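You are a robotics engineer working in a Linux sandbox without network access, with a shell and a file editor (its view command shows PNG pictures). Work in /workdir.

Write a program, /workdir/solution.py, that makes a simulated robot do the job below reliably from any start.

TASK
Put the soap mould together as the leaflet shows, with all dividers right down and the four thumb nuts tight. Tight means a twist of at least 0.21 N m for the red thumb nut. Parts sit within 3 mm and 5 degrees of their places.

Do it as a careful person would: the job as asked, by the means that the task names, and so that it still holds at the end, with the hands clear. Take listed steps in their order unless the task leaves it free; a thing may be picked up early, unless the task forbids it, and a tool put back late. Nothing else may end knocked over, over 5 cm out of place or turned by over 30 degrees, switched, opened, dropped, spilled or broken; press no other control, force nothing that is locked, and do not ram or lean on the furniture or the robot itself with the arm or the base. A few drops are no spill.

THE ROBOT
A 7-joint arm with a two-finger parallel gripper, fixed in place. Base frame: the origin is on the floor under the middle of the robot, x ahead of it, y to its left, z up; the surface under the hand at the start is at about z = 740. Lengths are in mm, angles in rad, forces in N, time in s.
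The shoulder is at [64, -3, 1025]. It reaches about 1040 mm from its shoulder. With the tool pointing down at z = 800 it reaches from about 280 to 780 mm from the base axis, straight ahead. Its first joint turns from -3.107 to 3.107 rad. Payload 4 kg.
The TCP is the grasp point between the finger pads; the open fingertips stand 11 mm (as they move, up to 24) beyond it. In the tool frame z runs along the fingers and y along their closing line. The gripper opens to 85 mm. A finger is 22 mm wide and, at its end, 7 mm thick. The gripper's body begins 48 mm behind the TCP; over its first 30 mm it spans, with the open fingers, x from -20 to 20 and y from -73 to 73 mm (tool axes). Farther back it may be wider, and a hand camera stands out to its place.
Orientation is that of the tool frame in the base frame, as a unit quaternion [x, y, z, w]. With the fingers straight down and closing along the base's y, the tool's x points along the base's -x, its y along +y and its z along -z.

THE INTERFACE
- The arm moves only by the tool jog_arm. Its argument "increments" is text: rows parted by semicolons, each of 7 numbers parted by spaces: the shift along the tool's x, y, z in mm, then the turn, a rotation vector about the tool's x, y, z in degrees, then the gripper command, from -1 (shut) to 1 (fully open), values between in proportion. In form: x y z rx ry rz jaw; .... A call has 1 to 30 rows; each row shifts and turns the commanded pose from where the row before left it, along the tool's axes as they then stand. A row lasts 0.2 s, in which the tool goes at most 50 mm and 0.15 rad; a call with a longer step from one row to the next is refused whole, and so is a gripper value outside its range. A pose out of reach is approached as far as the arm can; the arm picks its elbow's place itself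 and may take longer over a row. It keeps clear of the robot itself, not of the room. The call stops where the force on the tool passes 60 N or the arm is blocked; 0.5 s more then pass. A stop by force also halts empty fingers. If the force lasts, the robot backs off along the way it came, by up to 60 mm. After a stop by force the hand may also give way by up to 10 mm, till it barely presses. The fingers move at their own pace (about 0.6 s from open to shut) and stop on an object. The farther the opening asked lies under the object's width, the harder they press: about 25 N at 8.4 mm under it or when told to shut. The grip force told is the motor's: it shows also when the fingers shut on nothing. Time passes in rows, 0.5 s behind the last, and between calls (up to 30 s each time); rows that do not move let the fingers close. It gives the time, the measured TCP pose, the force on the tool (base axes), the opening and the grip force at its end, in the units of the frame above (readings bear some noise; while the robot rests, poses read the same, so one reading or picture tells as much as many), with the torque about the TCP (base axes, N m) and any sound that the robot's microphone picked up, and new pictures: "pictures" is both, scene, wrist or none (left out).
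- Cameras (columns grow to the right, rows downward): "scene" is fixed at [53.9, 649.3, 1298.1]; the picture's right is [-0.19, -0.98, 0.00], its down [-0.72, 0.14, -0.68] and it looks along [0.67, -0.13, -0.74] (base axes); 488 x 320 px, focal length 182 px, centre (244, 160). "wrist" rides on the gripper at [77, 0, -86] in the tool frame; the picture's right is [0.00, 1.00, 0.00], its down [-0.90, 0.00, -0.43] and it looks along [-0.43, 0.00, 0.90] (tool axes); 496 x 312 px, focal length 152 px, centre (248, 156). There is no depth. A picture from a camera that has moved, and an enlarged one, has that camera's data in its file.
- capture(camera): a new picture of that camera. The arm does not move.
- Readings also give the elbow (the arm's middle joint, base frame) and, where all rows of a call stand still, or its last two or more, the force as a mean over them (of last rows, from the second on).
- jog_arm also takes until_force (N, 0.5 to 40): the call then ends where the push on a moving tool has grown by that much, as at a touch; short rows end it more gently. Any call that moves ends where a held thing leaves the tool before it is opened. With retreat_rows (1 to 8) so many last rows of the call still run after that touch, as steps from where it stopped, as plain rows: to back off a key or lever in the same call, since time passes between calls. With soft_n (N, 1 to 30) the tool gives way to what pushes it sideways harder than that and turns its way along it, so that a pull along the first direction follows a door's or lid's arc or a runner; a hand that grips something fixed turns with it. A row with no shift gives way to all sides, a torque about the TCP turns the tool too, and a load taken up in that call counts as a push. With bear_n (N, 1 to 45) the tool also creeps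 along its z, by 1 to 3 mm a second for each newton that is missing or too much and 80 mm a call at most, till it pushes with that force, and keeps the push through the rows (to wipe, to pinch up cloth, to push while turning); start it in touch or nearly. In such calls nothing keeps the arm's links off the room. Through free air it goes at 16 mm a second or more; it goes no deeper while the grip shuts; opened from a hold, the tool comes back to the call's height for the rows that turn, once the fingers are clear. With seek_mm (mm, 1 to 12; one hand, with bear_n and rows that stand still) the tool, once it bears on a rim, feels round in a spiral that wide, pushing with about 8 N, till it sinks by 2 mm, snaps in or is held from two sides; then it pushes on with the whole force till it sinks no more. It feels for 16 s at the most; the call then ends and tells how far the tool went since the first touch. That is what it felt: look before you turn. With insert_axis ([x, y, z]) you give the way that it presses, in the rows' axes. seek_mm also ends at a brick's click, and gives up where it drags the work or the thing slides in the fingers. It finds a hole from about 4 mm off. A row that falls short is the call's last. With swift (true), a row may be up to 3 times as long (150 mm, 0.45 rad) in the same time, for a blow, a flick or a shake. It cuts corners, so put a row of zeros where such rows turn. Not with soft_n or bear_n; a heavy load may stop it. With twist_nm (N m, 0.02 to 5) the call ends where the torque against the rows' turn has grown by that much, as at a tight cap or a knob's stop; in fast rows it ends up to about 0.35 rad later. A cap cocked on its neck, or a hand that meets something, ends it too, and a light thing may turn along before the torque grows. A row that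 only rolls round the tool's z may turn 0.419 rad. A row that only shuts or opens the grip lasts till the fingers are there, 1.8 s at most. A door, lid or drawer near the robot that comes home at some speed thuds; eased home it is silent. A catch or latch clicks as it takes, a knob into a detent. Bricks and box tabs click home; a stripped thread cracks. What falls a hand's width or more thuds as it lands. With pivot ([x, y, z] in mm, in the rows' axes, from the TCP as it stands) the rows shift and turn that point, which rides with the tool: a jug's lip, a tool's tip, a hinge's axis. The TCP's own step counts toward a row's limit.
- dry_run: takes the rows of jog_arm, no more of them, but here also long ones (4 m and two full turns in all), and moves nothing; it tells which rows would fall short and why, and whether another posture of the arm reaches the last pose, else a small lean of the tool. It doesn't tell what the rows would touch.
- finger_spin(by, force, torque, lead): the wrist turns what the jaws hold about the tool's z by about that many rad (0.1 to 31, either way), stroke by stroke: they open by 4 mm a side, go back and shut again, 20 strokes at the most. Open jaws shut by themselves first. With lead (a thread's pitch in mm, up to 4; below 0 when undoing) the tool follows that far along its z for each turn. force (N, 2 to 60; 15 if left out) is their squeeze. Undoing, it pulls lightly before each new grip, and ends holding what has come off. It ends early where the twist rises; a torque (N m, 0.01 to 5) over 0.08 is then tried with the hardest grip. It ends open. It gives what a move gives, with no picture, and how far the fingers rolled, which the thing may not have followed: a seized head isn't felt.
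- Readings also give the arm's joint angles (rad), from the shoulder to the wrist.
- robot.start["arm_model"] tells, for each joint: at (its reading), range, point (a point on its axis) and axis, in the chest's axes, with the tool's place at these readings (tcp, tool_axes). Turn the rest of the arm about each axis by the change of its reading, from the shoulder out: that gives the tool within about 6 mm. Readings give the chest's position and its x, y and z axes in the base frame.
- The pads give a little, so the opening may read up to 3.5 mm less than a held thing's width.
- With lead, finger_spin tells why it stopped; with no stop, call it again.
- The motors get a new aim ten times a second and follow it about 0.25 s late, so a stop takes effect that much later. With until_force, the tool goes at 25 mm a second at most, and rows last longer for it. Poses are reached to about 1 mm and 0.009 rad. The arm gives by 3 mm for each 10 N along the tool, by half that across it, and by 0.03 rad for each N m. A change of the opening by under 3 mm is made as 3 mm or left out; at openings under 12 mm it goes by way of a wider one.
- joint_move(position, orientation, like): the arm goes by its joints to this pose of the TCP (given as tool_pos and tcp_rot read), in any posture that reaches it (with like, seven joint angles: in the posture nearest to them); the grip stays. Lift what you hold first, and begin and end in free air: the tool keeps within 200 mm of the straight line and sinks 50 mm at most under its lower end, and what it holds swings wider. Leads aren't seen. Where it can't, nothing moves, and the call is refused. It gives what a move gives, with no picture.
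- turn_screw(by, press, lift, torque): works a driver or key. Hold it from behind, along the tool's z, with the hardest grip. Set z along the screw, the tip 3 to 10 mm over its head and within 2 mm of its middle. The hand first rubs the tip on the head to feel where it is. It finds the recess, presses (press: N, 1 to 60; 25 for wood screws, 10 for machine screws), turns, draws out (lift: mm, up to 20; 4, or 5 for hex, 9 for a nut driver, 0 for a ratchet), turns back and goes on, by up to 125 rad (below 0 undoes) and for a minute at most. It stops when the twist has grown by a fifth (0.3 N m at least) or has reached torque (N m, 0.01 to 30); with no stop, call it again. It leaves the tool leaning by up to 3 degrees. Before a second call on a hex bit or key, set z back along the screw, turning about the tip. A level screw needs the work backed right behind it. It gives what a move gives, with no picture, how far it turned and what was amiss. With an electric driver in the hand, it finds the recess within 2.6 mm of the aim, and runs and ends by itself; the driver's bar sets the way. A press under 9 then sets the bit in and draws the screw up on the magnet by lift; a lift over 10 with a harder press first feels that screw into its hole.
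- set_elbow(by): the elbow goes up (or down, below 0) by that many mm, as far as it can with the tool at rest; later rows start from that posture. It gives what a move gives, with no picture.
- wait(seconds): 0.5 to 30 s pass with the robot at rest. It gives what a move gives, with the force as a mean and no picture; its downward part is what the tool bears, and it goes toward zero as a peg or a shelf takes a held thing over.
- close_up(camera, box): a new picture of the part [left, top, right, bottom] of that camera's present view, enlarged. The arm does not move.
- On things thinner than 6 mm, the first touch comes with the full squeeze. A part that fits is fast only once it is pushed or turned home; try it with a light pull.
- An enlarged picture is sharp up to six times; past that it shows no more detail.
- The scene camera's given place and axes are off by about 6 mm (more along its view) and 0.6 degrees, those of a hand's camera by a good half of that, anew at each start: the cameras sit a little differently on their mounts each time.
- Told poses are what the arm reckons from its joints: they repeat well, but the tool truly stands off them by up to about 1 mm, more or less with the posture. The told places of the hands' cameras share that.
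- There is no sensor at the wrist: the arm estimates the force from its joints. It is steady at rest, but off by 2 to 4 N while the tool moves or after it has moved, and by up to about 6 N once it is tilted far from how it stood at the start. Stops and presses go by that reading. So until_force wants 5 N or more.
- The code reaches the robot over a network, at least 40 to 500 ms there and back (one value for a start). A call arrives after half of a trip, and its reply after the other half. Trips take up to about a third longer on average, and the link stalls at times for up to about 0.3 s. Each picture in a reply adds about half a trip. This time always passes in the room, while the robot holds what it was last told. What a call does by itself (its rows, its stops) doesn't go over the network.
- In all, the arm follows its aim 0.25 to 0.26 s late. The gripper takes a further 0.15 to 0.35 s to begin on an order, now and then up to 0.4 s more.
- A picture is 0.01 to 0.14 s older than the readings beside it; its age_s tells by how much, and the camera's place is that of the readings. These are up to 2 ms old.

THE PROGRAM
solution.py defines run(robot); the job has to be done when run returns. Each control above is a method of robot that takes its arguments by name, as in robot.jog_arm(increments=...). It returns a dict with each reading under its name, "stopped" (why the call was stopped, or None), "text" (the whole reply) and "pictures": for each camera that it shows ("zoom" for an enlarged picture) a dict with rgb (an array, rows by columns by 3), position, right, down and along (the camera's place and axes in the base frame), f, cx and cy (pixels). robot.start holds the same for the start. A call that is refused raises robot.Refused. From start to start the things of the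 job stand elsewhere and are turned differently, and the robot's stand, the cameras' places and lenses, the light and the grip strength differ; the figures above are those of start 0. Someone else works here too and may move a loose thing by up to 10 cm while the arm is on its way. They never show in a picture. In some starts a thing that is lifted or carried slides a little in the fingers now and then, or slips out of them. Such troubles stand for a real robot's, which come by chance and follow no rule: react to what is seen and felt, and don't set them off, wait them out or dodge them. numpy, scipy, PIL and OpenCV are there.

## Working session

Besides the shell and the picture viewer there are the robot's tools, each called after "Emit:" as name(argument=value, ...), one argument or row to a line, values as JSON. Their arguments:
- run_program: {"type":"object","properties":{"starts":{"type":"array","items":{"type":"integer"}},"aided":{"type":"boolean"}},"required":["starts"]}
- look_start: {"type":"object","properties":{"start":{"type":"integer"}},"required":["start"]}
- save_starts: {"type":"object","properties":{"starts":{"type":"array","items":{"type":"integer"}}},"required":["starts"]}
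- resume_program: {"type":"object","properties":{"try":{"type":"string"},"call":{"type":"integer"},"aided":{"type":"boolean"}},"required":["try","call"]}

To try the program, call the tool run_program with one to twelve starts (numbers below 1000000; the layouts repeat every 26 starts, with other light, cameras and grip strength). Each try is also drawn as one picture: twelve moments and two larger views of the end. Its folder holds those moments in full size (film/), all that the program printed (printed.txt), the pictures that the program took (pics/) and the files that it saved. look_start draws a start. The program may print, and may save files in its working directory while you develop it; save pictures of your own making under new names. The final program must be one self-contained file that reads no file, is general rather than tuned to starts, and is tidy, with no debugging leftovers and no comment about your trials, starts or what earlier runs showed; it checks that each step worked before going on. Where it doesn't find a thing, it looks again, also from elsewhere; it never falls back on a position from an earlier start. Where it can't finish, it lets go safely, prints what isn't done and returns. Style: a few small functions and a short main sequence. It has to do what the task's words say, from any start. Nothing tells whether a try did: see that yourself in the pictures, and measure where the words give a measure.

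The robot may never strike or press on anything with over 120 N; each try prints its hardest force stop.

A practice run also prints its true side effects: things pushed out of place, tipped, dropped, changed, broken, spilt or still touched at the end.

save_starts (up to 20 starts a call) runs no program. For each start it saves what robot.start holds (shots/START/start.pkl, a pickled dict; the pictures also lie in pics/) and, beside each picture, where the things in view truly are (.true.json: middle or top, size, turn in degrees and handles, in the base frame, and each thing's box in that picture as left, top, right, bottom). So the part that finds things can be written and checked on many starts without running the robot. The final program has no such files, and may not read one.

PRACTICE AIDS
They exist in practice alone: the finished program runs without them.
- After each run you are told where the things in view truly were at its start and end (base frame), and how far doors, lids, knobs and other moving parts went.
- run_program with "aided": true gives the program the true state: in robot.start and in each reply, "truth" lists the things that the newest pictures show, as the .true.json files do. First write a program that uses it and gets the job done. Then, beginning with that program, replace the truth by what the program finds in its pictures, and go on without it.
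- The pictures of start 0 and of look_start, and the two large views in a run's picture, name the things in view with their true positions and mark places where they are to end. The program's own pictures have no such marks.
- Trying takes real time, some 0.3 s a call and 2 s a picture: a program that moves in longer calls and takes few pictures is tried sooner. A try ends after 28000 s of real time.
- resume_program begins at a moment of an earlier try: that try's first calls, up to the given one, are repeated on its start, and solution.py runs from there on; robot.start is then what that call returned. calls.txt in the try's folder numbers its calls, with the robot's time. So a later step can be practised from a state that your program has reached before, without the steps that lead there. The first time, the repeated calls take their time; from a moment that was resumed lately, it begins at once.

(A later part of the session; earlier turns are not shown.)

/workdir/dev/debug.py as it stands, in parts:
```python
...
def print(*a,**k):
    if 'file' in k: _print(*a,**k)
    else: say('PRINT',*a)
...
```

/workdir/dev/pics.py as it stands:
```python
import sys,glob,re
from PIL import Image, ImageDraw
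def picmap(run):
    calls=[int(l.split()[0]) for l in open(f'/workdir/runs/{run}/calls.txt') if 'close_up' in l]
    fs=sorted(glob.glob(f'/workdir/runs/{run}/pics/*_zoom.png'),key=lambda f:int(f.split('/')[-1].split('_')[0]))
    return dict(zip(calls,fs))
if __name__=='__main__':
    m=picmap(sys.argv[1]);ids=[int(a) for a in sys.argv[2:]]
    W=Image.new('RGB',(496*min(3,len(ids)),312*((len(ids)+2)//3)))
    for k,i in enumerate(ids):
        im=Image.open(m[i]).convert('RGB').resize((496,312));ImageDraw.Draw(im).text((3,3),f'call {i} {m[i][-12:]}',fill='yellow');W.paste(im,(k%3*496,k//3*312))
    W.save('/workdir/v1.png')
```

View /workdir/runs/060_start236/film.png

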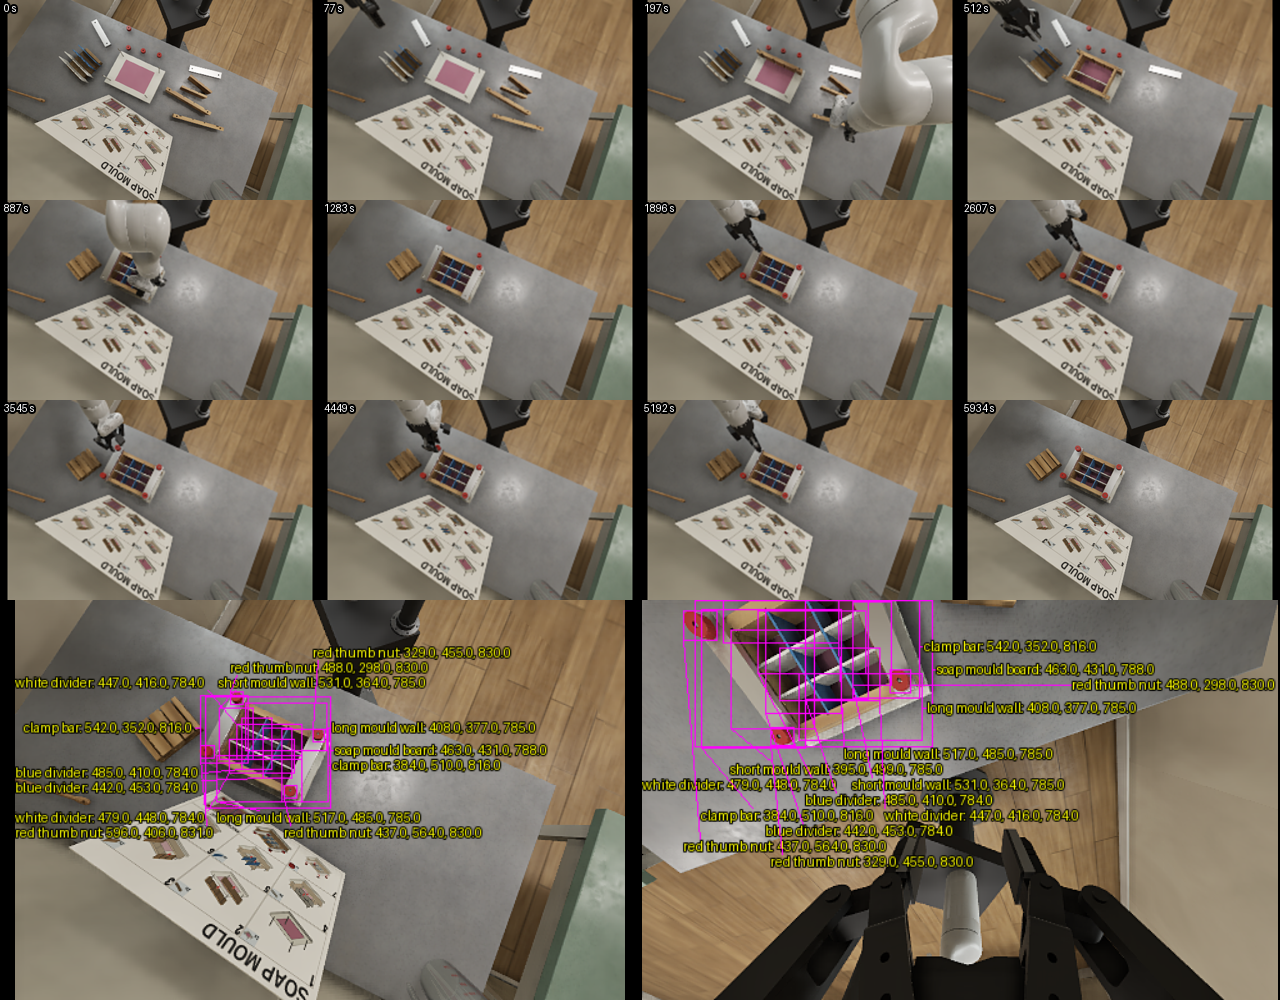

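View /workdir/runs/060_start239/film.png

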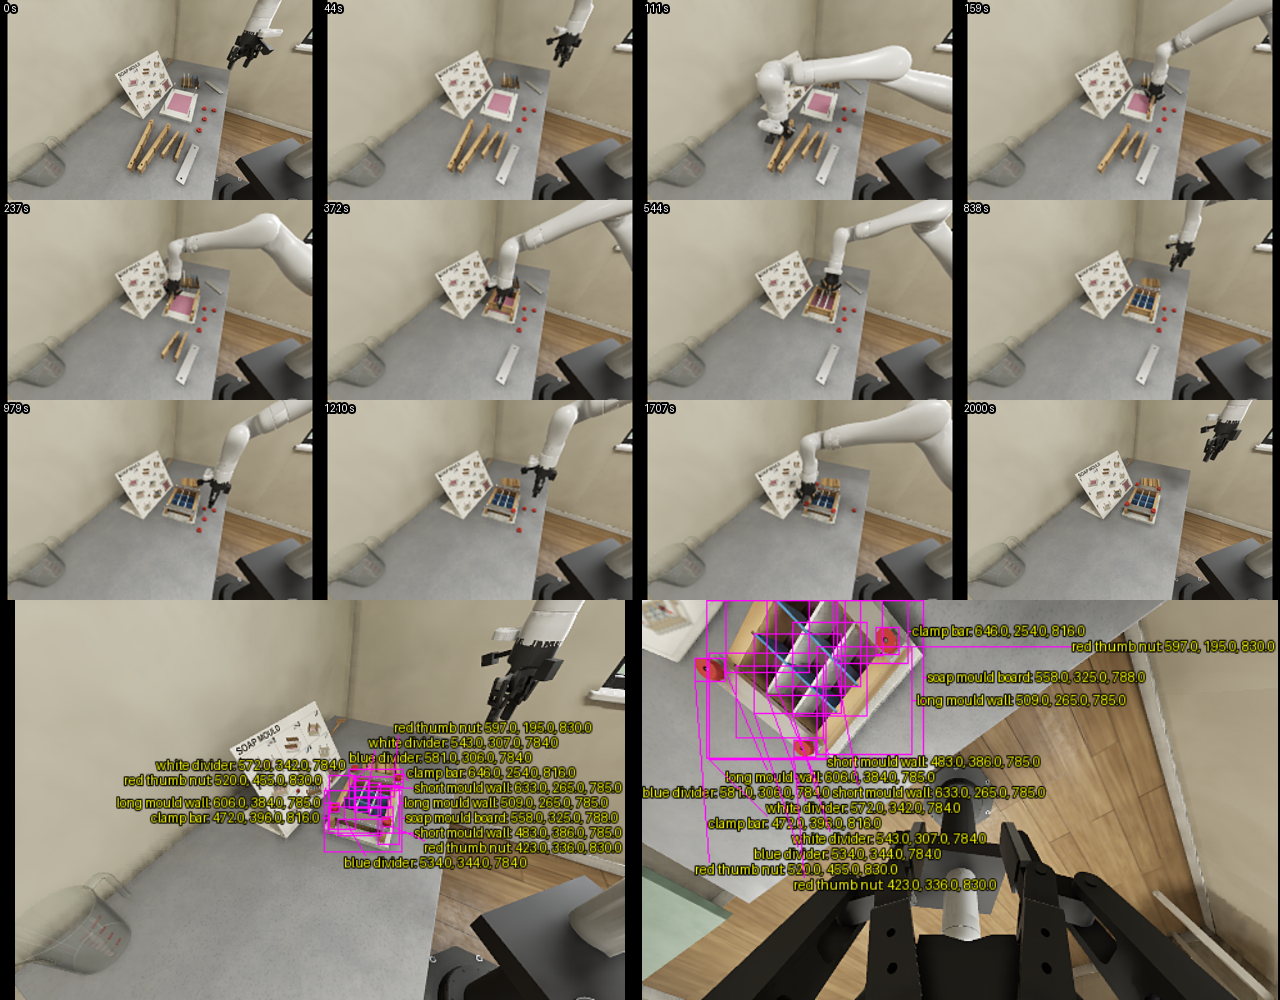

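```bash
cd /workdir; grep -n finger_spin runs/060_start236/calls.txt | awk -F: '{print $2}' | awk '{printf "%s@%s ", $1,$2}'; ls runs/060_start236 ; ls runs/060_start236/pics | wc -l
```

```text
567@1013.2 568@1072.9 569@1126.5 570@1138.4 610@1218.7 611@1221.0 612@1223.3 613@1225.6 614@1227.9 615@1230.2 616@1232.5 617@1234.8 618@1237.0 690@1402.9 691@1483.8 692@1495.8 735@1627.5 736@1699.8 737@1747.8 738@1759.8 781@1895.6 782@1966.9 783@1969.3 784@1971.6 785@1973.9 786@1976.2 787@1978.5 788@1980.8 789@1983.2 864@2116.8 901@2223.3 902@2295.1 903@2297.3 904@2299.7 905@2302.0 906@2304.3 907@2306.6 908@2308.9 909@2311.1 984@2445.9 1003@2534.7 1004@2606.8 1005@2657.6 1006@2659.8 1007@2662.1 1008@2664.3 1009@2666.6 1010@2668.9 1011@2671.1 1086@2804.3 1123@2911.3 1124@2969.1 1125@2971.4 1126@2973.7 1127@2976.0 1128@2978.3 1129@2980.5 1130@2982.8 1131@2985.0 1206@3116.8 1285@3267.8 1286@3340.6 1287@3342.9 1288@3345.2 1289@3347.4 1290@3349.8 1291@3352.1 1292@3354.4 1293@3356.7 1368@3512.6 1369@3544.8 1370@3618.6 1539@3897.7 1540@3964.2 1541@3988.6 1719@4297.8 1720@4363.8 1721@4408.2 1722@4449.1 1723@4469.9 1724@4472.8 1894@4750.8 1895@4823.0 2064@5104.1 2083@5192.1 2084@5264.2 2085@5323.7 2086@5325.9 2087@5328.2 2088@5330.4 2089@5332.7 2090@5335.0 2091@5337.2 2166@5524.2 2167@5594.0 2168@5663.0 2187@5751.4 2188@5824.1 2189@5878.0 2190@5914.2 calls.txt
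film
film.png
pics
printed.txt
solution.py
2442
```

```bash
cd /workdir && cat > solution.py <<'E'
import numpy as np
def run(robot):
    s=robot.start
    print({k:v for k,v in s.items() if k not in('pictures','text','truth')})
    for i in range(2):
        r=robot.finger_spin(by=31, force=15, torque=0.4, lead=1)
        print(r['stopped'],r['tool_pos'],r['tcp_rot'],r['joint angles'],r['grip_width'],r['force'],r['text'].split('chest axes')[-1][:600].split('truth')[0])
    r=robot.close_up(camera='wrist',box=[160,100,336,212])
    print([t for t in r.get('truth',[]) if 'nut' in t['name']])
E
```

```text
(no output)
```

Emit:
resume_program(
  try="060_start236",
  call=609,
  aided=true,
)

```text
start 236: the program ran to its end; ended at 1222 s after 3 calls; force stops 0; side effects: none; picture: runs/061_start236/film.png
truly, at the start (base frame, mm): soap mould board middle [462.0, 432.0, 788.0], turned -45.0 degrees; long mould wall middle [232.0, 774.0, 765.0], turned -35.0 degrees; short mould wall middle [194.0, 622.0, 765.0], turned -43.0 degrees; long mould wall middle [241.0, 656.0, 765.0], turned -50.0 degrees; short mould wall middle [145.0, 595.0, 765.0], turned -60.0 degrees; white divider middle [726.0, 276.0, 772.0], turned -64.0 degrees; blue divider middle [658.0, 243.0, 772.0], turned -64.0 degrees; clamp bar middle [78.0, 534.0, 746.0], turned -34.0 degrees; white divider middle [760.0, 293.0, 772.0], turned -64.0 degrees; blue divider middle [692.0, 259.0, 772.0], turned -64.0 degrees; clamp bar middle [570.0, 110.0, 746.0], turned -79.0 degrees; red thumb nut middle [292.0, 353.0, 748.0], turned -166.0 degrees; red thumb nut middle [445.0, 251.0, 748.0], turned -139.0 degrees; red thumb nut middle [371.0, 298.0, 748.0], turned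 43.0 degrees; red thumb nut middle [406.0, 136.0, 748.0], turned -89.0 degrees
truly, at the end (base frame, mm): soap mould board middle [462.0, 432.0, 788.0], turned -45.0 degrees; long mould wall middle [517.0, 486.0, 785.0], turned -45.0 degrees; short mould wall middle [395.0, 500.0, 785.0], turned 45.0 degrees; long mould wall middle [408.0, 378.0, 785.0], turned 135.0 degrees; short mould wall middle [531.0, 364.0, 785.0], turned -135.0 degrees; white divider middle [479.0, 449.0, 784.0], turned -45.0 degrees; blue divider middle [485.0, 411.0, 784.0], turned 45.0 degrees; clamp bar middle [384.0, 511.0, 816.0], turned 45.0 degrees; white divider middle [447.0, 417.0, 784.0], turned -45.0 degrees; blue divider middle [442.0, 454.0, 784.0], turned -135.0 degrees; clamp bar middle [542.0, 352.0, 821.0], turned -135.0 degrees; red thumb nut middle [292.0, 353.0, 748.0], turned -166.0 degrees; red thumb nut middle [675.0, 440.0, 748.0], turned -54.0 degrees; red thumb nut middle [329.0, 457.0, 830.0], turned 156.0 degrees; red thumb nut middle [406.0, 136.0, 748.0], turned -89.0 degrees; divider holder middle [713.0, 267.0, 751.0], turned -69.0 degrees
{'stopped': None, 'time_s': 1194.5, 'tool_pos': [595.9, 405.9, 855.8], 'tcp_rot': [0.444, 0.896, -0.002, -0.001], 'force': [0.5, -1.8, -0.4], 'mean force': [0.81, -1.63, 0.18], 'ft_torque': [0.24, 0.02, 0.07], 'grip_width': 28.0, 'gripper_force': 22.6, 'joint angles': [0.536, 1.084, -0.37, 0.719, 0.332, 1.381, 1.442], 'elbow': [381.9, 185.0, 1224.0], "joints allow a turn about the tool's z of": [4.887, -1.745], 'chest position': [0.1, -0.0, 1024.8], 'chest axes': [[1.0, 0.0, 0.0], [0.0, 1.0, 0.0], [0.0, 0.0, 1.0]], 'arm_model': {'at': [-0.71768, 0.66462, -1.59139, 1.46677, 0.66829, 1.66487, 2.33577], 'range': [[-3.05433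, 3.05433], [-2.19911, 2.19911], [-3.05433, 3.05433], [0.03491, 2.53073], [-3.05433, 3.05433], [-2.04204, 2.04204], [-3.05433, 3.05433]], 'point': [[60.0, 0.0, -128.4], [56.5, -4.1, 0.0], [150.0, -94.2, 165.6], [243.9, -176.3, 335.2], [383.8, -23.5, 358.7], [456.8, 52.6, 368.7], [456.8, 52.7, 201.3]], 'axis': [[0.0, 0.0, 1.0], [0.6576, 0.7534, 0.0], [-0.4646, 0.4055, -0.7872], [-0.6065, 0.502, 0.6166], [-0.69, -0.7176, -0.0943], [-0.7208, 0.6931, -0.0005], [-0.0006, 0.0001, 1.0]], 'slides': [False, False, False, False, False, False, False], 'tcp': [456.9, 52.7, 59.2], 'tool_axes': [[-1.0, 0.0008, -0.0006], [0.0008, 1.0, -0.0001], [0.0006, -0.0001, -1.0]]}}
the grip shut on nothing [599.9, 407.1, 860.7] [0.917, 0.399, -0.002, 0.001] [0.607, 1.072, -0.126, 0.686, 0.112, 1.393, 0.133] 0.0 [1.1, -0.5, -0.7] : [[1.0, 0.0, 0.0], [0.0, 1.0, 0.0], [0.0, 0.0, 1.0]]
heard: thud
fingers rolled: 4.538
strokes: 2
stopped: the grip shut on nothing
the jaws are shut, and hold nothing [599.9, 407.0, 860.7] [0.917, 0.399, -0.002, 0.001] [0.607, 1.072, -0.126, 0.686, 0.112, 1.393, 0.133] 0.0 [1.2, -0.5, -0.8] : [[1.0, 0.0, 0.0], [0.0, 1.0, 0.0], [0.0, 0.0, 1.0]]
fingers rolled: 0.0
strokes: 0
stopped: the jaws are shut, and hold nothing
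[{'name': 'red thumb nut', 'centre': [292.0, 353.0, 748.0], 'size': [28.0, 28.0, 16.0], 'yaw': -166.0, 'tilt': 0, 'foot_top_z': [740.0, 756.0]}, {'name': 'red thumb nut', 'centre': [675.0, 440.0, 748.0], 'size': [28.0, 28.0, 16.0], 'yaw': -54.0, 'tilt': 0, 'foot_top_z': [740.0, 756.0]}, {'name': 'red thumb nut', 'centre': [329.0, 457.0, 830.0], 'size': [28.0, 28.0, 16.0], 'yaw': 156.0, 'tilt': 0, 'foot_top_z': [822.0, 838.0]}, {'name': 'red thumb nut', 'centre': [406.0, 136.0, 748.0], 'size': [28.0, 28.0, 16.0], 'yaw': -89.0, 'tilt': 0, 'foot_top_z': [740.0, 756.0]}]
```

```bash
cd /workdir && sed -n '575,622p' runs/060_start236/calls.txt | awk '{printf "%s:%s@%s ", $1,$4,$2}'; ls runs/061_start236/pics
```

```text
575:close_up@1146.3 576:close_up@1146.8 577:close_up@1147.3 578:jog_arm@1150.0 579:close_up@1150.3 580:close_up@1150.7 581:jog_arm@1158.1 582:close_up@1158.4 583:jog_arm@1159.6 584:jog_arm@1161.0 585:jog_arm@1164.2 586:close_up@1164.4 587:jog_arm@1166.4 588:jog_arm@1169.3 589:jog_arm@1170.8 590:close_up@1171.0 591:close_up@1171.5 592:close_up@1171.9 593:jog_arm@1174.1 594:jog_arm@1178.4 595:close_up@1178.7 596:close_up@1179.1 597:close_up@1179.5 598:close_up@1180.0 599:close_up@1180.5 600:jog_arm@1184.2 601:close_up@1184.5 602:close_up@1184.9 603:close_up@1185.3 604:close_up@1185.8 605:close_up@1186.2 606:jog_arm@1188.5 607:jog_arm@1190.1 608:jog_arm@1191.7 609:jog_arm@1194.5 610:finger_spin@1218.7 611:finger_spin@1221.0 612:finger_spin@1223.3 613:finger_spin@1225.6 614:finger_spin@1227.9 615:finger_spin@1230.2 616:finger_spin@1232.5 617:finger_spin@1234.8 618:finger_spin@1237.0 619:jog_arm@1238.4 620:jog_arm@1240.7 621:jog_arm@1245.3 622:jog_arm@1247.1 668_zoom.json
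668_zoom.png
```

```bash
cd /workdir && python dev/pics.py 060_start236 591 596 602 598 599 604 605 576 577; cp runs/061_start236/pics/668_zoom.png v2.png
```

```text
(no output)
```

View /workdir/v1.png

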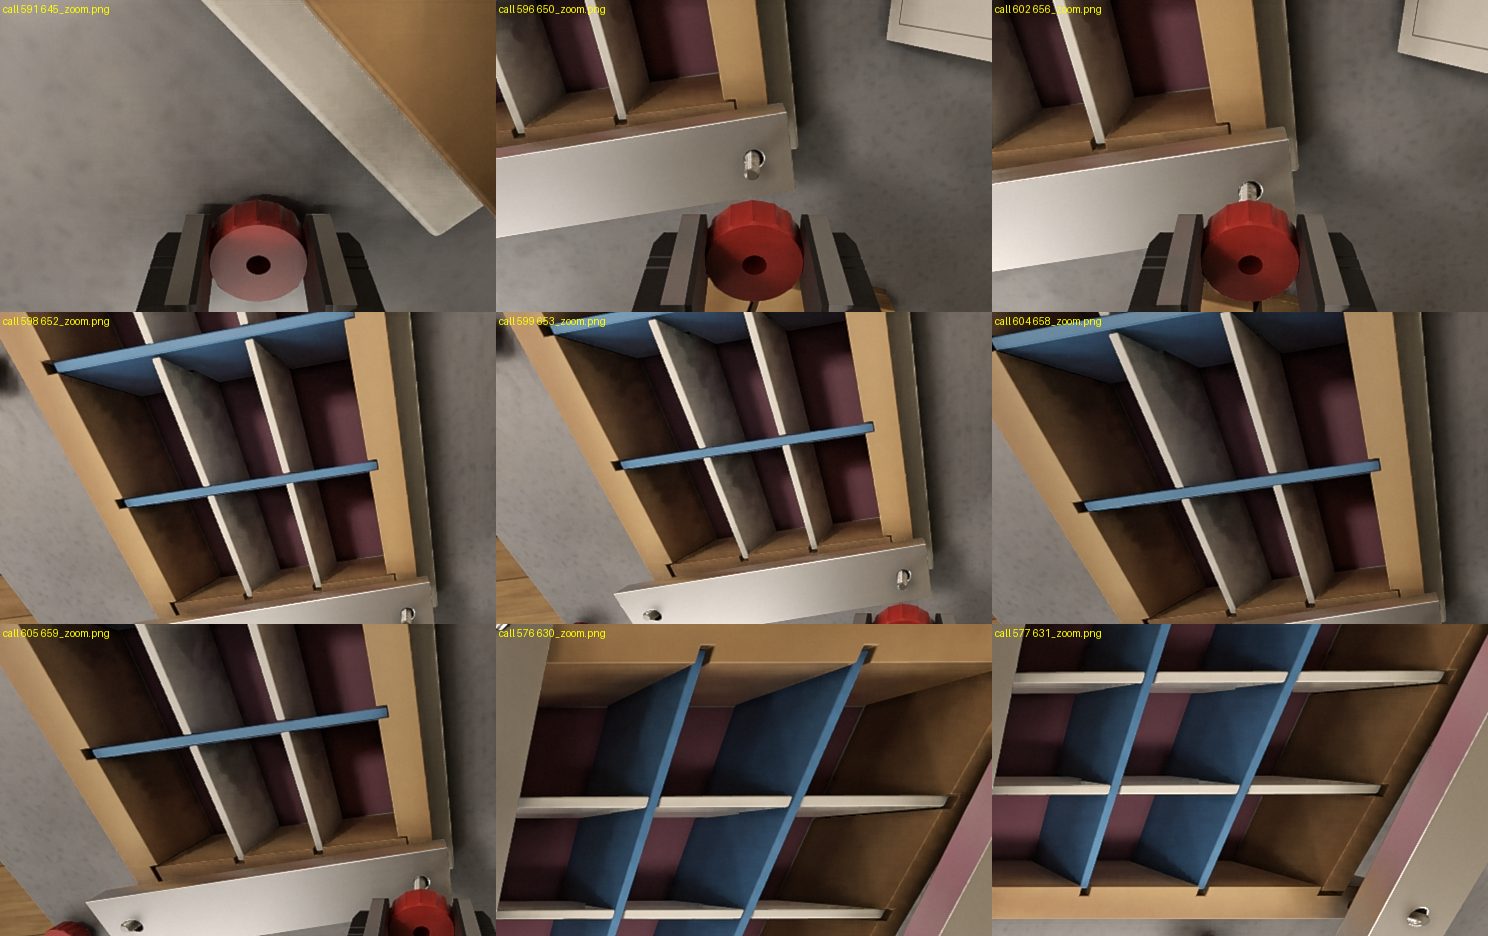

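View /workdir/v2.png

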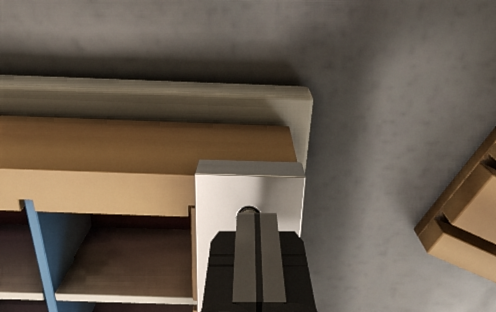

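```bash
cd /workdir && cat > solution.py <<'E'
import numpy as np
def show(robot,r,tag):
    t=robot.close_up(camera='wrist',box=[160,100,336,212]).get('truth',[])
    t=[(x['centre'],x['tilt']) for x in t if ('nut' in x['name'] or 'bar' in x['name']) and x['centre'][0]>530]
    print(tag,r['stopped'],r['time_s'],r['tool_pos'],r['tcp_rot'][2:],r['joint angles'],r['grip_width'],r['force'],r.get('fingers rolled'),r.get('strokes'),t)
def run(robot):
    show(robot,robot.start,'start')
    for by in (0.1,0.5,1,2,2,2,4):
        r=robot.finger_spin(by=by, force=15, torque=0.4, lead=1)
        show(robot,r,by)
        if r['grip_width']<5: break
E
```

```text
(no output)
```

Emit:
resume_program(
  try="060_start236",
  call=609,
  aided=true,
)

```text
start 236: the program ran to its end; ended at 1291 s after 15 calls; force stops 0; side effects: none; picture: runs/062_start236/film.png
truly, at the start (base frame, mm): soap mould board middle [462.0, 432.0, 788.0], turned -45.0 degrees; long mould wall middle [232.0, 774.0, 765.0], turned -35.0 degrees; short mould wall middle [194.0, 622.0, 765.0], turned -43.0 degrees; long mould wall middle [241.0, 656.0, 765.0], turned -50.0 degrees; short mould wall middle [145.0, 595.0, 765.0], turned -60.0 degrees; white divider middle [726.0, 276.0, 772.0], turned -64.0 degrees; blue divider middle [658.0, 243.0, 772.0], turned -64.0 degrees; clamp bar middle [78.0, 534.0, 746.0], turned -34.0 degrees; white divider middle [760.0, 293.0, 772.0], turned -64.0 degrees; blue divider middle [692.0, 259.0, 772.0], turned -64.0 degrees; clamp bar middle [570.0, 110.0, 746.0], turned -79.0 degrees; red thumb nut middle [292.0, 353.0, 748.0], turned -166.0 degrees; red thumb nut middle [445.0, 251.0, 748.0], turned -139.0 degrees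; red thumb nut middle [371.0, 298.0, 748.0], turned 43.0 degrees; red thumb nut middle [406.0, 136.0, 748.0], turned -89.0 degrees
truly, at the end (base frame, mm): soap mould board middle [462.0, 432.0, 788.0], turned -45.0 degrees; long mould wall middle [517.0, 486.0, 785.0], turned -45.0 degrees; short mould wall middle [395.0, 500.0, 785.0], turned 45.0 degrees; long mould wall middle [408.0, 378.0, 785.0], turned 135.0 degrees; short mould wall middle [531.0, 364.0, 785.0], turned -135.0 degrees; white divider middle [479.0, 449.0, 784.0], turned -45.0 degrees; blue divider middle [485.0, 411.0, 784.0], turned 45.0 degrees; clamp bar middle [384.0, 511.0, 816.0], turned 45.0 degrees; white divider middle [447.0, 417.0, 784.0], turned -45.0 degrees; blue divider middle [442.0, 454.0, 784.0], turned -135.0 degrees; clamp bar middle [542.0, 352.0, 816.0], turned -135.0 degrees; red thumb nut middle [292.0, 353.0, 748.0], turned -166.0 degrees; red thumb nut middle [596.0, 406.0, 834.0], turned -48.0 degrees; red thumb nut middle [329.0, 457.0, 830.0], turned 156.0 degrees; red thumb nut middle [406.0, 136.0, 748.0], turned -89.0 degrees; divider holder middle [713.0, 267.0, 751.0], turned -69.0 degrees
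start None 1194.5 [595.9, 405.9, 855.8] [-0.002, -0.001] [0.536, 1.084, -0.37, 0.719, 0.332, 1.381, 1.442] 28.0 [0.5, -1.8, -0.4] None None [([542.0, 352.0, 821.0], 4), ([596.0, 406.0, 836.0], 0)]
0.1 None 1199.7 [596.3, 406.1, 857.0] [-0.001, 0.0] [0.541, 1.08, -0.353, 0.719, 0.316, 1.381, 1.349] 42.0 [0.3, -0.1, 0.9] 0.105 1 [([542.0, 352.0, 816.0], 0), ([596.0, 407.0, 836.0], 0)]
0.5 None 1206.0 [595.9, 405.9, 857.0] [-0.001, 0.0] [0.567, 1.072, -0.264, 0.723, 0.236, 1.372, 0.881] 42.0 [0.4, -0.6, 0.5] 0.506 1 [([542.0, 352.0, 816.0], 0), ([596.0, 406.0, 836.0], 0)]
1 None 1213.0 [595.8, 405.9, 856.9] [-0.001, 0.0] [0.621, 1.056, -0.082, 0.731, 0.073, 1.358, -0.051] 42.0 [0.8, -2.0, -0.4] 0.995 1 [([542.0, 352.0, 816.0], 0), ([596.0, 406.0, 836.0], 0)]
2 None 1222.0 [595.9, 406.0, 856.8] [0.0, 0.0] [0.735, 1.054, 0.283, 0.742, -0.251, 1.368, -1.92] 42.0 [1.2, -1.6, -0.7] 2.007 2 [([542.0, 352.0, 816.0], 0), ([596.0, 406.0, 835.0], 0)]
2 None 1244.9 [595.8, 406.1, 856.5] [-0.001, -0.001] [0.726, 1.054, 0.255, 0.742, -0.227, 1.367, -1.819] 41.5 [0.7, -0.9, 1.9] 2.007 3 [([542.0, 352.0, 816.0], 0), ([596.0, 406.0, 835.0], 0)]
2 None 1260.5 [595.8, 405.8, 856.2] [0.004, 0.0] [0.773, 1.061, 0.415, 0.752, -0.375, 1.381, -2.697] 42.0 [0.5, -1.8, 1.4] 2.007 2 [([542.0, 352.0, 816.0], 0), ([596.0, 406.0, 835.0], 0)]
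4 None 1290.4 [596.0, 405.9, 855.8] [-0.003, -0.006] [0.639, 1.049, -0.002, 0.742, -0.012, 1.347, -0.553] 42.0 [-0.6, -1.7, 0.2] 3.997 3 [([542.0, 352.0, 816.0], 0), ([596.0, 406.0, 834.0], 0)]
```

```bash
cd /workdir && sed -i 's/for by in (0.1,0.5,1,2,2,2,4)/for by in (2.269,2.269,2.269,2.269,4.5,4.5)/' solution.py; sed -n '470,566p' runs/060_start236/calls.txt | awk '{printf "%s:%s ", $1,substr($4,1,1)}'
```

```text
470:j 471:j 472:j 473:j 474:j 475:j 476:j 477:j 478:c 479:c 480:c 481:c 482:j 483:c 484:c 485:c 486:c 487:j 488:c 489:c 490:j 491:j 492:j 493:j 494:c 495:c 496:j 497:j 498:j 499:c 500:c 501:c 502:j 503:j 504:c 505:c 506:c 507:c 508:c 509:c 510:c 511:j 512:c 513:c 514:c 515:c 516:c 517:c 518:c 519:j 520:j 521:j 522:j 523:j 524:j 525:j 526:j 527:j 528:c 529:c 530:c 531:c 532:j 533:c 534:c 535:c 536:c 537:j 538:c 539:j 540:j 541:j 542:c 543:j 544:j 545:j 546:c 547:c 548:c 549:j 550:j 551:j 552:c 553:c 554:c 555:c 556:c 557:j 558:c 559:c 560:c 561:c 562:c 563:j 564:j 565:j 566:j 
```

Emit:
resume_program(
  try="060_start236",
  call=609,
  aided=true,
)

```text
start 236: the program ran to its end; ended at 1306 s after 13 calls; force stops 0; side effects: none; picture: runs/063_start236/film.png
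truly, at the start (base frame, mm): soap mould board middle [462.0, 432.0, 788.0], turned -45.0 degrees; long mould wall middle [232.0, 774.0, 765.0], turned -35.0 degrees; short mould wall middle [194.0, 622.0, 765.0], turned -43.0 degrees; long mould wall middle [241.0, 656.0, 765.0], turned -50.0 degrees; short mould wall middle [145.0, 595.0, 765.0], turned -60.0 degrees; white divider middle [726.0, 276.0, 772.0], turned -64.0 degrees; blue divider middle [658.0, 243.0, 772.0], turned -64.0 degrees; clamp bar middle [78.0, 534.0, 746.0], turned -34.0 degrees; white divider middle [760.0, 293.0, 772.0], turned -64.0 degrees; blue divider middle [692.0, 259.0, 772.0], turned -64.0 degrees; clamp bar middle [570.0, 110.0, 746.0], turned -79.0 degrees; red thumb nut middle [292.0, 353.0, 748.0], turned -166.0 degrees; red thumb nut middle [445.0, 251.0, 748.0], turned -139.0 degrees; red thumb nut middle [371.0, 298.0, 748.0], turned 43.0 degrees; red thumb nut middle [406.0, 136.0, 748.0], turned -89.0 degrees
truly, at the end (base frame, mm): soap mould board middle [463.0, 432.0, 788.0], turned -45.0 degrees; long mould wall middle [517.0, 486.0, 785.0], turned -45.0 degrees; short mould wall middle [395.0, 500.0, 785.0], turned 45.0 degrees; long mould wall middle [408.0, 378.0, 785.0], turned 135.0 degrees; short mould wall middle [531.0, 364.0, 785.0], turned -135.0 degrees; white divider middle [479.0, 449.0, 784.0], turned -45.0 degrees; blue divider middle [485.0, 411.0, 784.0], turned 45.0 degrees; clamp bar middle [384.0, 511.0, 816.0], turned 45.0 degrees; white divider middle [447.0, 417.0, 784.0], turned -45.0 degrees; blue divider middle [442.0, 454.0, 784.0], turned -135.0 degrees; clamp bar middle [542.0, 352.0, 816.0], turned -135.0 degrees; red thumb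 nut middle [292.0, 353.0, 748.0], turned -166.0 degrees; red thumb nut middle [596.0, 406.0, 833.0], turned -48.0 degrees; red thumb nut middle [329.0, 457.0, 830.0], turned 156.0 degrees; red thumb nut middle [406.0, 136.0, 748.0], turned -89.0 degrees; divider holder middle [713.0, 267.0, 751.0], turned -69.0 degrees
start None 1194.5 [595.9, 405.9, 855.8] [-0.002, -0.001] [0.536, 1.084, -0.37, 0.719, 0.332, 1.381, 1.442] 28.0 [0.5, -1.8, -0.4] None None [([542.0, 352.0, 821.0], 4), ([596.0, 406.0, 836.0], 0)]
2.269 None 1203.1 [595.2, 406.7, 855.7] [0.001, 0.002] [0.663, 1.051, 0.044, 0.738, -0.035, 1.353, -0.682] 42.0 [1.1, -1.2, -0.8] 2.269 2 [([542.0, 352.0, 816.0], 0), ([596.0, 406.0, 836.0], 0)]
2.269 None 1212.3 [596.4, 406.6, 855.8] [0.0, 0.0] [0.785, 1.07, 0.447, 0.742, -0.396, 1.389, -2.803] 42.0 [1.2, -1.4, -0.7] 2.269 2 [([542.0, 352.0, 816.0], 0), ([596.0, 406.0, 835.0], 0)]
2.269 None 1236.6 [595.9, 405.9, 855.2] [0.0, 0.004] [0.735, 1.063, 0.288, 0.728, -0.253, 1.382, -1.991] 42.0 [0.1, -1.6, 1.1] 2.269 3 [([542.0, 352.0, 816.0], 0), ([596.0, 406.0, 835.0], 0)]
2.269 None 1253.6 [596.0, 405.7, 855.0] [0.002, -0.004] [0.74, 1.065, 0.311, 0.728, -0.279, 1.386, -2.155] 42.5 [0.9, -2.2, 0.4] 2.269 2 [([541.0, 352.0, 816.0], 0), ([596.0, 406.0, 835.0], 0)]
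4.5 None 1284.1 [596.5, 406.5, 854.6] [-0.004, 0.003] [0.646, 1.066, -0.003, 0.71, 0.003, 1.375, -0.501] 41.5 [0.8, -1.1, 1.0] 4.503 3 [([541.0, 352.0, 816.0], 0), ([596.0, 406.0, 834.0], 0)]
4.5 None 1305.4 [596.5, 405.4, 854.6] [0.001, 0.005] [0.723, 1.063, 0.244, 0.724, -0.213, 1.379, -1.777] 40.5 [-0.2, -1.6, -0.1] 4.503 3 [([542.0, 352.0, 816.0], 0), ([596.0, 406.0, 833.0], 0)]
```

```bash
cd /workdir && sed -i 's/for by in (2.269,2.269,2.269,2.269,4.5,4.5)/for by in (0.1,9,9)/' solution.py; sed -n '425,470p' runs/060_start236/calls.txt | awk '{printf "%s:%s@%s ", $1,substr($4,1,1),$2}'
```

```text
425:j@735.7 426:j@737.2 427:j@739.4 428:j@741.6 429:c@741.8 430:c@742.3 431:c@742.7 432:c@743.1 433:j@745.8 434:c@746.2 435:c@746.6 436:c@747.1 437:c@747.5 438:j@757.4 439:c@757.8 440:c@758.1 441:j@759.9 442:j@761.3 443:j@764.4 444:c@764.7 445:c@765.2 446:j@767.2 447:j@770.1 448:j@771.7 449:c@772.0 450:c@772.4 451:c@772.8 452:j@775.0 453:j@780.2 454:c@780.5 455:c@780.9 456:c@781.2 457:c@782.4 458:c@782.9 459:c@783.2 460:c@783.7 461:j@788.9 462:c@789.2 463:c@789.6 464:c@790.0 465:c@791.0 466:c@791.4 467:c@791.8 468:c@792.3 469:j@795.2 470:j@797.2 
```

Emit:
resume_program(
  try="060_start236",
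  call=609,
  aided=true,
)

```text
start 236: the program ran to its end; ended at 1283 s after 7 calls; force stops 0; side effects: none; picture: runs/064_start236/film.png
truly, at the start (base frame, mm): soap mould board middle [462.0, 432.0, 788.0], turned -45.0 degrees; long mould wall middle [232.0, 774.0, 765.0], turned -35.0 degrees; short mould wall middle [194.0, 622.0, 765.0], turned -43.0 degrees; long mould wall middle [241.0, 656.0, 765.0], turned -50.0 degrees; short mould wall middle [145.0, 595.0, 765.0], turned -60.0 degrees; white divider middle [726.0, 276.0, 772.0], turned -64.0 degrees; blue divider middle [658.0, 243.0, 772.0], turned -64.0 degrees; clamp bar middle [78.0, 534.0, 746.0], turned -34.0 degrees; white divider middle [760.0, 293.0, 772.0], turned -64.0 degrees; blue divider middle [692.0, 259.0, 772.0], turned -64.0 degrees; clamp bar middle [570.0, 110.0, 746.0], turned -79.0 degrees; red thumb nut middle [292.0, 353.0, 748.0], turned -166.0 degrees; red thumb nut middle [445.0, 251.0, 748.0], turned -139.0 degrees; red thumb nut middle [371.0, 298.0, 748.0], turned 43.0 degrees; red thumb nut middle [406.0, 136.0, 748.0], turned -89.0 degrees
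truly, at the end (base frame, mm): soap mould board middle [462.0, 432.0, 788.0], turned -45.0 degrees; long mould wall middle [517.0, 486.0, 785.0], turned -45.0 degrees; short mould wall middle [395.0, 500.0, 785.0], turned 45.0 degrees; long mould wall middle [408.0, 378.0, 785.0], turned 135.0 degrees; short mould wall middle [531.0, 364.0, 785.0], turned -135.0 degrees; white divider middle [479.0, 449.0, 784.0], turned -45.0 degrees; blue divider middle [485.0, 411.0, 784.0], turned 45.0 degrees; clamp bar middle [384.0, 511.0, 816.0], turned 45.0 degrees; white divider middle [447.0, 417.0, 784.0], turned -45.0 degrees; blue divider middle [442.0, 454.0, 784.0], turned -135.0 degrees; clamp bar middle [542.0, 352.0, 816.0], turned -135.0 degrees; red thumb nut middle [292.0, 353.0, 748.0], turned -166.0 degrees; red thumb nut middle [596.0, 406.0, 833.0], turned -61.0 degrees; red thumb nut middle [329.0, 457.0, 830.0], turned 156.0 degrees; red thumb nut middle [406.0, 136.0, 748.0], turned -89.0 degrees; divider holder middle [713.0, 267.0, 751.0], turned -69.0 degrees
start None 1194.5 [595.9, 405.9, 855.8] [-0.002, -0.001] [0.536, 1.084, -0.37, 0.719, 0.332, 1.381, 1.442] 28.0 [0.5, -1.8, -0.4] None None [([542.0, 352.0, 821.0], 4), ([596.0, 406.0, 836.0], 0)]
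0.1 None 1199.7 [596.3, 406.1, 857.0] [-0.001, 0.0] [0.541, 1.08, -0.353, 0.719, 0.316, 1.381, 1.349] 42.0 [0.3, -0.1, 0.9] 0.105 1 [([542.0, 352.0, 816.0], 0), ([596.0, 407.0, 836.0], 0)]
9 None 1236.0 [595.8, 406.2, 856.2] [0.0, 0.004] [0.691, 1.058, 0.136, 0.724, -0.117, 1.372, -1.197] 42.0 [0.7, -1.6, 0.5] 9.006 4 [([542.0, 352.0, 816.0], 0), ([596.0, 406.0, 835.0], 0)]
9 None 1282.0 [595.4, 406.5, 855.1] [-0.001, 0.006] [0.67, 1.061, 0.061, 0.717, -0.047, 1.374, -0.805] 42.0 [0.4, -1.6, 0.7] 9.006 5 [([542.0, 352.0, 816.0], 0), ([596.0, 406.0, 833.0], 0)]
```

```bash
cd /workdir && python dev/pics.py 060_start236 478 479 480 481 483 484 485 486 577; sed -n '470,478p' runs/060_start236/calls.txt | awk '{printf "%s:%s@%s ", $1,substr($4,1,1),$2}'
```

```text
470:j@797.2 471:j@798.6 472:j@801.2 473:j@802.8 474:j@806.5 475:j@808.0 476:j@810.1 477:j@812.2 478:c@812.5 
```

View /workdir/v1.png

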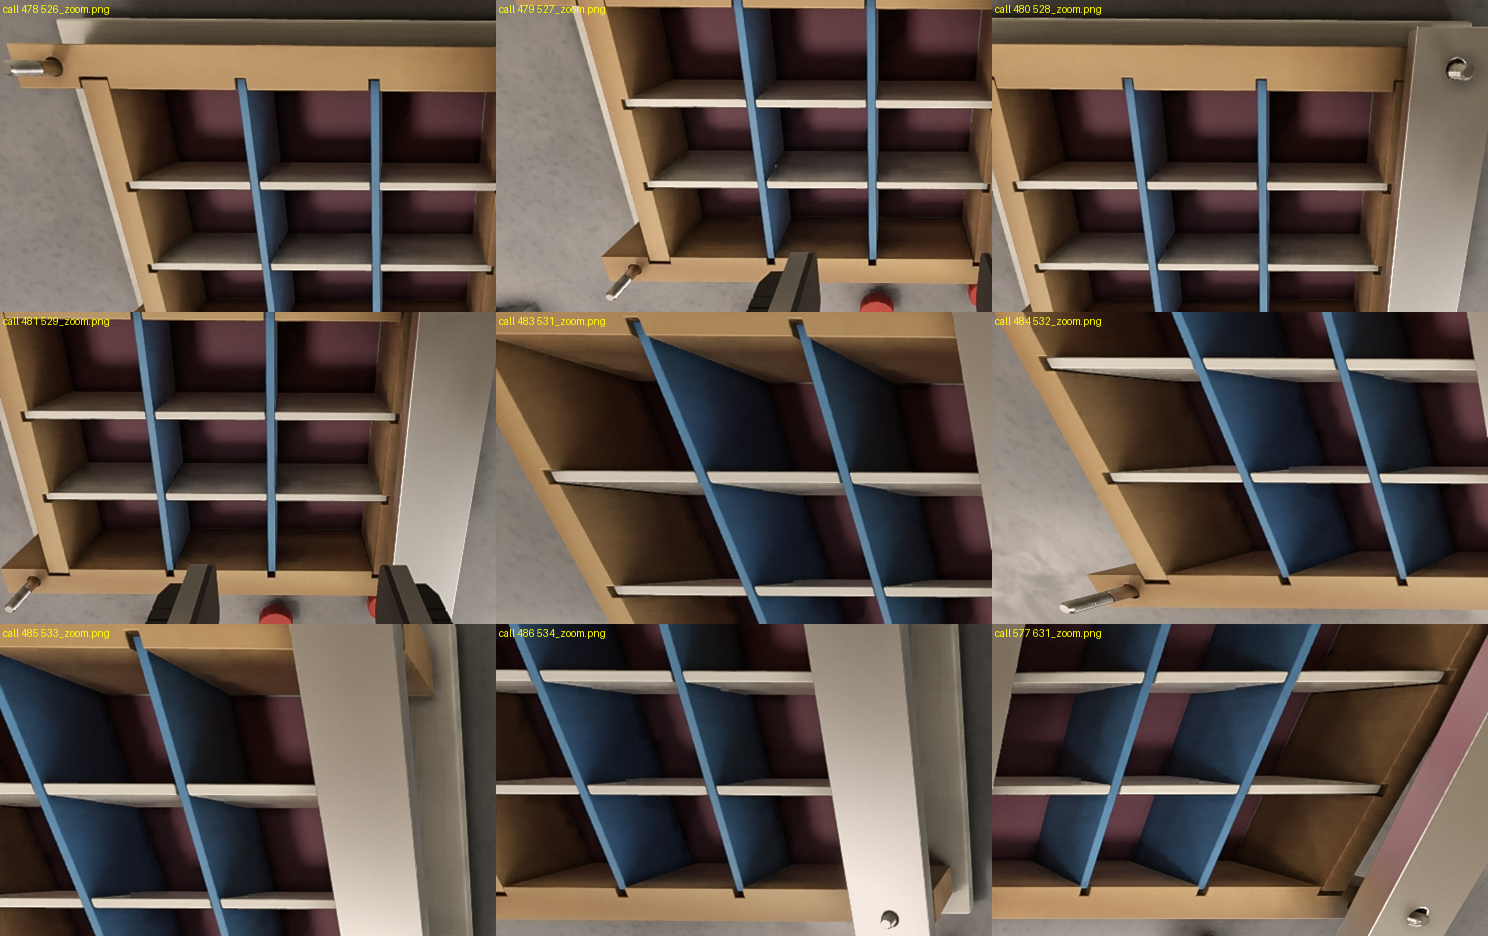

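```bash
cd /workdir && cat > solution.py <<'E'
import numpy as np
def show(robot,r,tag):
    t=robot.capture(camera='wrist').get('truth',[])
    t=[(x['centre'],x['tilt'],x['foot_top_z']) for x in t if ('bar' in x['name']) and x['centre'][0]>530]
    print(tag,r['stopped'],r['time_s'],r['tool_pos'],r['tcp_rot'][2:],r['joint angles'],r['grip_width'],r['force'],r['ft_torque'],t)
def run(robot):
    show(robot,robot.start,'start')
    j=46/42.5-1
    show(robot,robot.jog_arm(increments=f'0 0 0 0 0 0 {j}'),'open')
    show(robot,robot.jog_arm(increments=';'.join([f'0 0 -9 0 0 0 {j}']*5)),'up')
E
```

```text
(no output)
```

Emit:
resume_program(
  try="060_start236",
  call=474,
  aided=true,
)

```text
start 236: the program ran to its end; ended at 811 s after 5 calls; force stops 0; side effects: none; picture: runs/065_start236/film.png
truly, at the start (base frame, mm): soap mould board middle [462.0, 432.0, 788.0], turned -45.0 degrees; long mould wall middle [232.0, 774.0, 765.0], turned -35.0 degrees; short mould wall middle [194.0, 622.0, 765.0], turned -43.0 degrees; long mould wall middle [241.0, 656.0, 765.0], turned -50.0 degrees; short mould wall middle [145.0, 595.0, 765.0], turned -60.0 degrees; white divider middle [726.0, 276.0, 772.0], turned -64.0 degrees; blue divider middle [658.0, 243.0, 772.0], turned -64.0 degrees; clamp bar middle [78.0, 534.0, 746.0], turned -34.0 degrees; white divider middle [760.0, 293.0, 772.0], turned -64.0 degrees; blue divider middle [692.0, 259.0, 772.0], turned -64.0 degrees; clamp bar middle [570.0, 110.0, 746.0], turned -79.0 degrees; red thumb nut middle [292.0, 353.0, 748.0], turned -166.0 degrees; red thumb nut middle [445.0, 251.0, 748.0], turned -139.0 degrees; red thumb nut middle [371.0, 298.0, 748.0], turned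 43.0 degrees; red thumb nut middle [406.0, 136.0, 748.0], turned -89.0 degrees
truly, at the end (base frame, mm): soap mould board middle [462.0, 432.0, 788.0], turned -45.0 degrees; long mould wall middle [517.0, 486.0, 785.0], turned -45.0 degrees; short mould wall middle [395.0, 500.0, 785.0], turned 45.0 degrees; long mould wall middle [408.0, 378.0, 785.0], turned 135.0 degrees; short mould wall middle [531.0, 364.0, 785.0], turned -135.0 degrees; white divider middle [479.0, 449.0, 784.0], turned -45.0 degrees; blue divider middle [484.0, 411.0, 784.0], turned 45.0 degrees; clamp bar middle [78.0, 534.0, 746.0], turned -34.0 degrees; white divider middle [447.0, 417.0, 784.0], turned -45.0 degrees; blue divider middle [442.0, 454.0, 784.0], turned -135.0 degrees; clamp bar middle [542.0, 352.0, 821.0], turned -135.0 degrees; red thumb nut middle [292.0, 353.0, 748.0], turned -166.0 degrees; red thumb nut middle [445.0, 251.0, 748.0], turned -139.0 degrees; red thumb nut middle [371.0, 298.0, 748.0], turned 43.0 degrees; red thumb nut middle [406.0, 136.0, 748.0], turned -89.0 degrees; divider holder middle [713.0, 267.0, 751.0], turned -69.0 degrees
start stopped in row 14: the force on the tool changed by as much as was asked; the commanded pose now lies on the row's line, as far along as the tool got 806.5 [542.5, 352.0, 840.6] [-0.002, 0.001] [0.403, 0.923, -0.482, 1.18, 0.421, 1.136, -0.105] 36.0 [-0.4, -2.6, -1.3] [0.34, 0.04, 0.24] [([542.0, 352.0, 821.0], 4, [810.0, 833.0])]
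open None 808.4 [542.7, 352.3, 840.8] [-0.001, 0.0] [0.405, 0.923, -0.482, 1.178, 0.421, 1.136, -0.105] 46.5 [-0.3, -1.9, 1.0] [0.24, -0.08, 0.13] [([542.0, 352.0, 821.0], 4, [810.0, 833.0])]
up None 810.6 [542.0, 352.8, 885.9] [-0.001, 0.0] [0.407, 0.873, -0.492, 1.124, 0.394, 1.236, -0.084] 46.5 [0.0, -0.1, -0.2] [0.19, 0.06, -0.09] [([542.0, 352.0, 821.0], 4, [810.0, 833.0])]
```

```bash
cd /workdir && cat > solution.py <<'E'
import numpy as np
def show(robot,r,tag):
    t=robot.close_up(camera='wrist',box=[160,100,336,212]).get('truth',[])
    t=[(x['centre'],x['tilt'],x['yaw']) for x in t if ('nut' in x['name'] or 'bar' in x['name']) and x['centre'][0]>530]
    print(tag,r['stopped'],r['time_s'],r['tool_pos'],r['tcp_rot'][2:],r['joint angles'],r['grip_width'],r['force'],r.get('fingers rolled'),r.get('strokes'),t,'thud' in r['text'])
def run(robot):
    show(robot,robot.start,'start')
    for by in (4.4,1):
        r=robot.finger_spin(by=by, force=15, torque=0.4, lead=1)
        show(robot,r,by)
        if r['grip_width']<5: break
E
```

```text
(no output)
```

Emit:
resume_program(
  try="060_start236",
  call=609,
  aided=true,
)

```text
start 236: the program ran to its end; ended at 1220 s after 5 calls; force stops 0; side effects: none; picture: runs/066_start236/film.png
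truly, at the start (base frame, mm): soap mould board middle [462.0, 432.0, 788.0], turned -45.0 degrees; long mould wall middle [232.0, 774.0, 765.0], turned -35.0 degrees; short mould wall middle [194.0, 622.0, 765.0], turned -43.0 degrees; long mould wall middle [241.0, 656.0, 765.0], turned -50.0 degrees; short mould wall middle [145.0, 595.0, 765.0], turned -60.0 degrees; white divider middle [726.0, 276.0, 772.0], turned -64.0 degrees; blue divider middle [658.0, 243.0, 772.0], turned -64.0 degrees; clamp bar middle [78.0, 534.0, 746.0], turned -34.0 degrees; white divider middle [760.0, 293.0, 772.0], turned -64.0 degrees; blue divider middle [692.0, 259.0, 772.0], turned -64.0 degrees; clamp bar middle [570.0, 110.0, 746.0], turned -79.0 degrees; red thumb nut middle [292.0, 353.0, 748.0], turned -166.0 degrees; red thumb nut middle [445.0, 251.0, 748.0], turned -139.0 degrees; red thumb nut middle [371.0, 298.0, 748.0], turned 43.0 degrees; red thumb nut middle [406.0, 136.0, 748.0], turned -89.0 degrees
truly, at the end (base frame, mm): soap mould board middle [462.0, 432.0, 788.0], turned -45.0 degrees; long mould wall middle [517.0, 486.0, 785.0], turned -45.0 degrees; short mould wall middle [395.0, 500.0, 785.0], turned 45.0 degrees; long mould wall middle [408.0, 378.0, 785.0], turned 135.0 degrees; short mould wall middle [531.0, 364.0, 785.0], turned -135.0 degrees; white divider middle [479.0, 449.0, 784.0], turned -45.0 degrees; blue divider middle [485.0, 411.0, 784.0], turned 45.0 degrees; clamp bar middle [384.0, 511.0, 816.0], turned 45.0 degrees; white divider middle [447.0, 417.0, 784.0], turned -45.0 degrees; blue divider middle [442.0, 454.0, 784.0], turned -135.0 degrees; clamp bar middle [542.0, 352.0, 816.0], turned -135.0 degrees; red thumb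 nut middle [292.0, 353.0, 748.0], turned -166.0 degrees; red thumb nut middle [596.0, 406.0, 835.0], turned -52.0 degrees; red thumb nut middle [329.0, 457.0, 830.0], turned 156.0 degrees; red thumb nut middle [406.0, 136.0, 748.0], turned -89.0 degrees; divider holder middle [713.0, 267.0, 751.0], turned -69.0 degrees
start None 1194.5 [595.9, 405.9, 855.8] [-0.002, -0.001] [0.536, 1.084, -0.37, 0.719, 0.332, 1.381, 1.442] 28.0 [0.5, -1.8, -0.4] None None [([542.0, 352.0, 821.0], 4, -135.0), ([596.0, 406.0, 836.0], 0, -102.0)] False
4.4 None 1205.8 [596.0, 406.1, 855.3] [-0.002, 0.0] [0.782, 1.066, 0.428, 0.749, -0.375, 1.382, -2.669] 42.0 [1.4, -2.2, 0.5] 4.398 2 [([542.0, 352.0, 816.0], 0, -135.0), ([596.0, 406.0, 835.0], 0, 6.0)] False
1 None 1219.3 [595.9, 405.7, 855.2] [0.001, 0.0] [0.78, 1.063, 0.428, 0.754, -0.38, 1.379, -2.704] 42.0 [0.6, -2.2, 0.5] 0.995 1 [([542.0, 352.0, 816.0], 0, -135.0), ([596.0, 406.0, 835.0], 0, -52.0)] False
```

Emit:
save_starts(
  starts=[236],
)

```text
shots/236: start.pkl, pics/000_scene.true.json, pics/000_wrist.true.json
```

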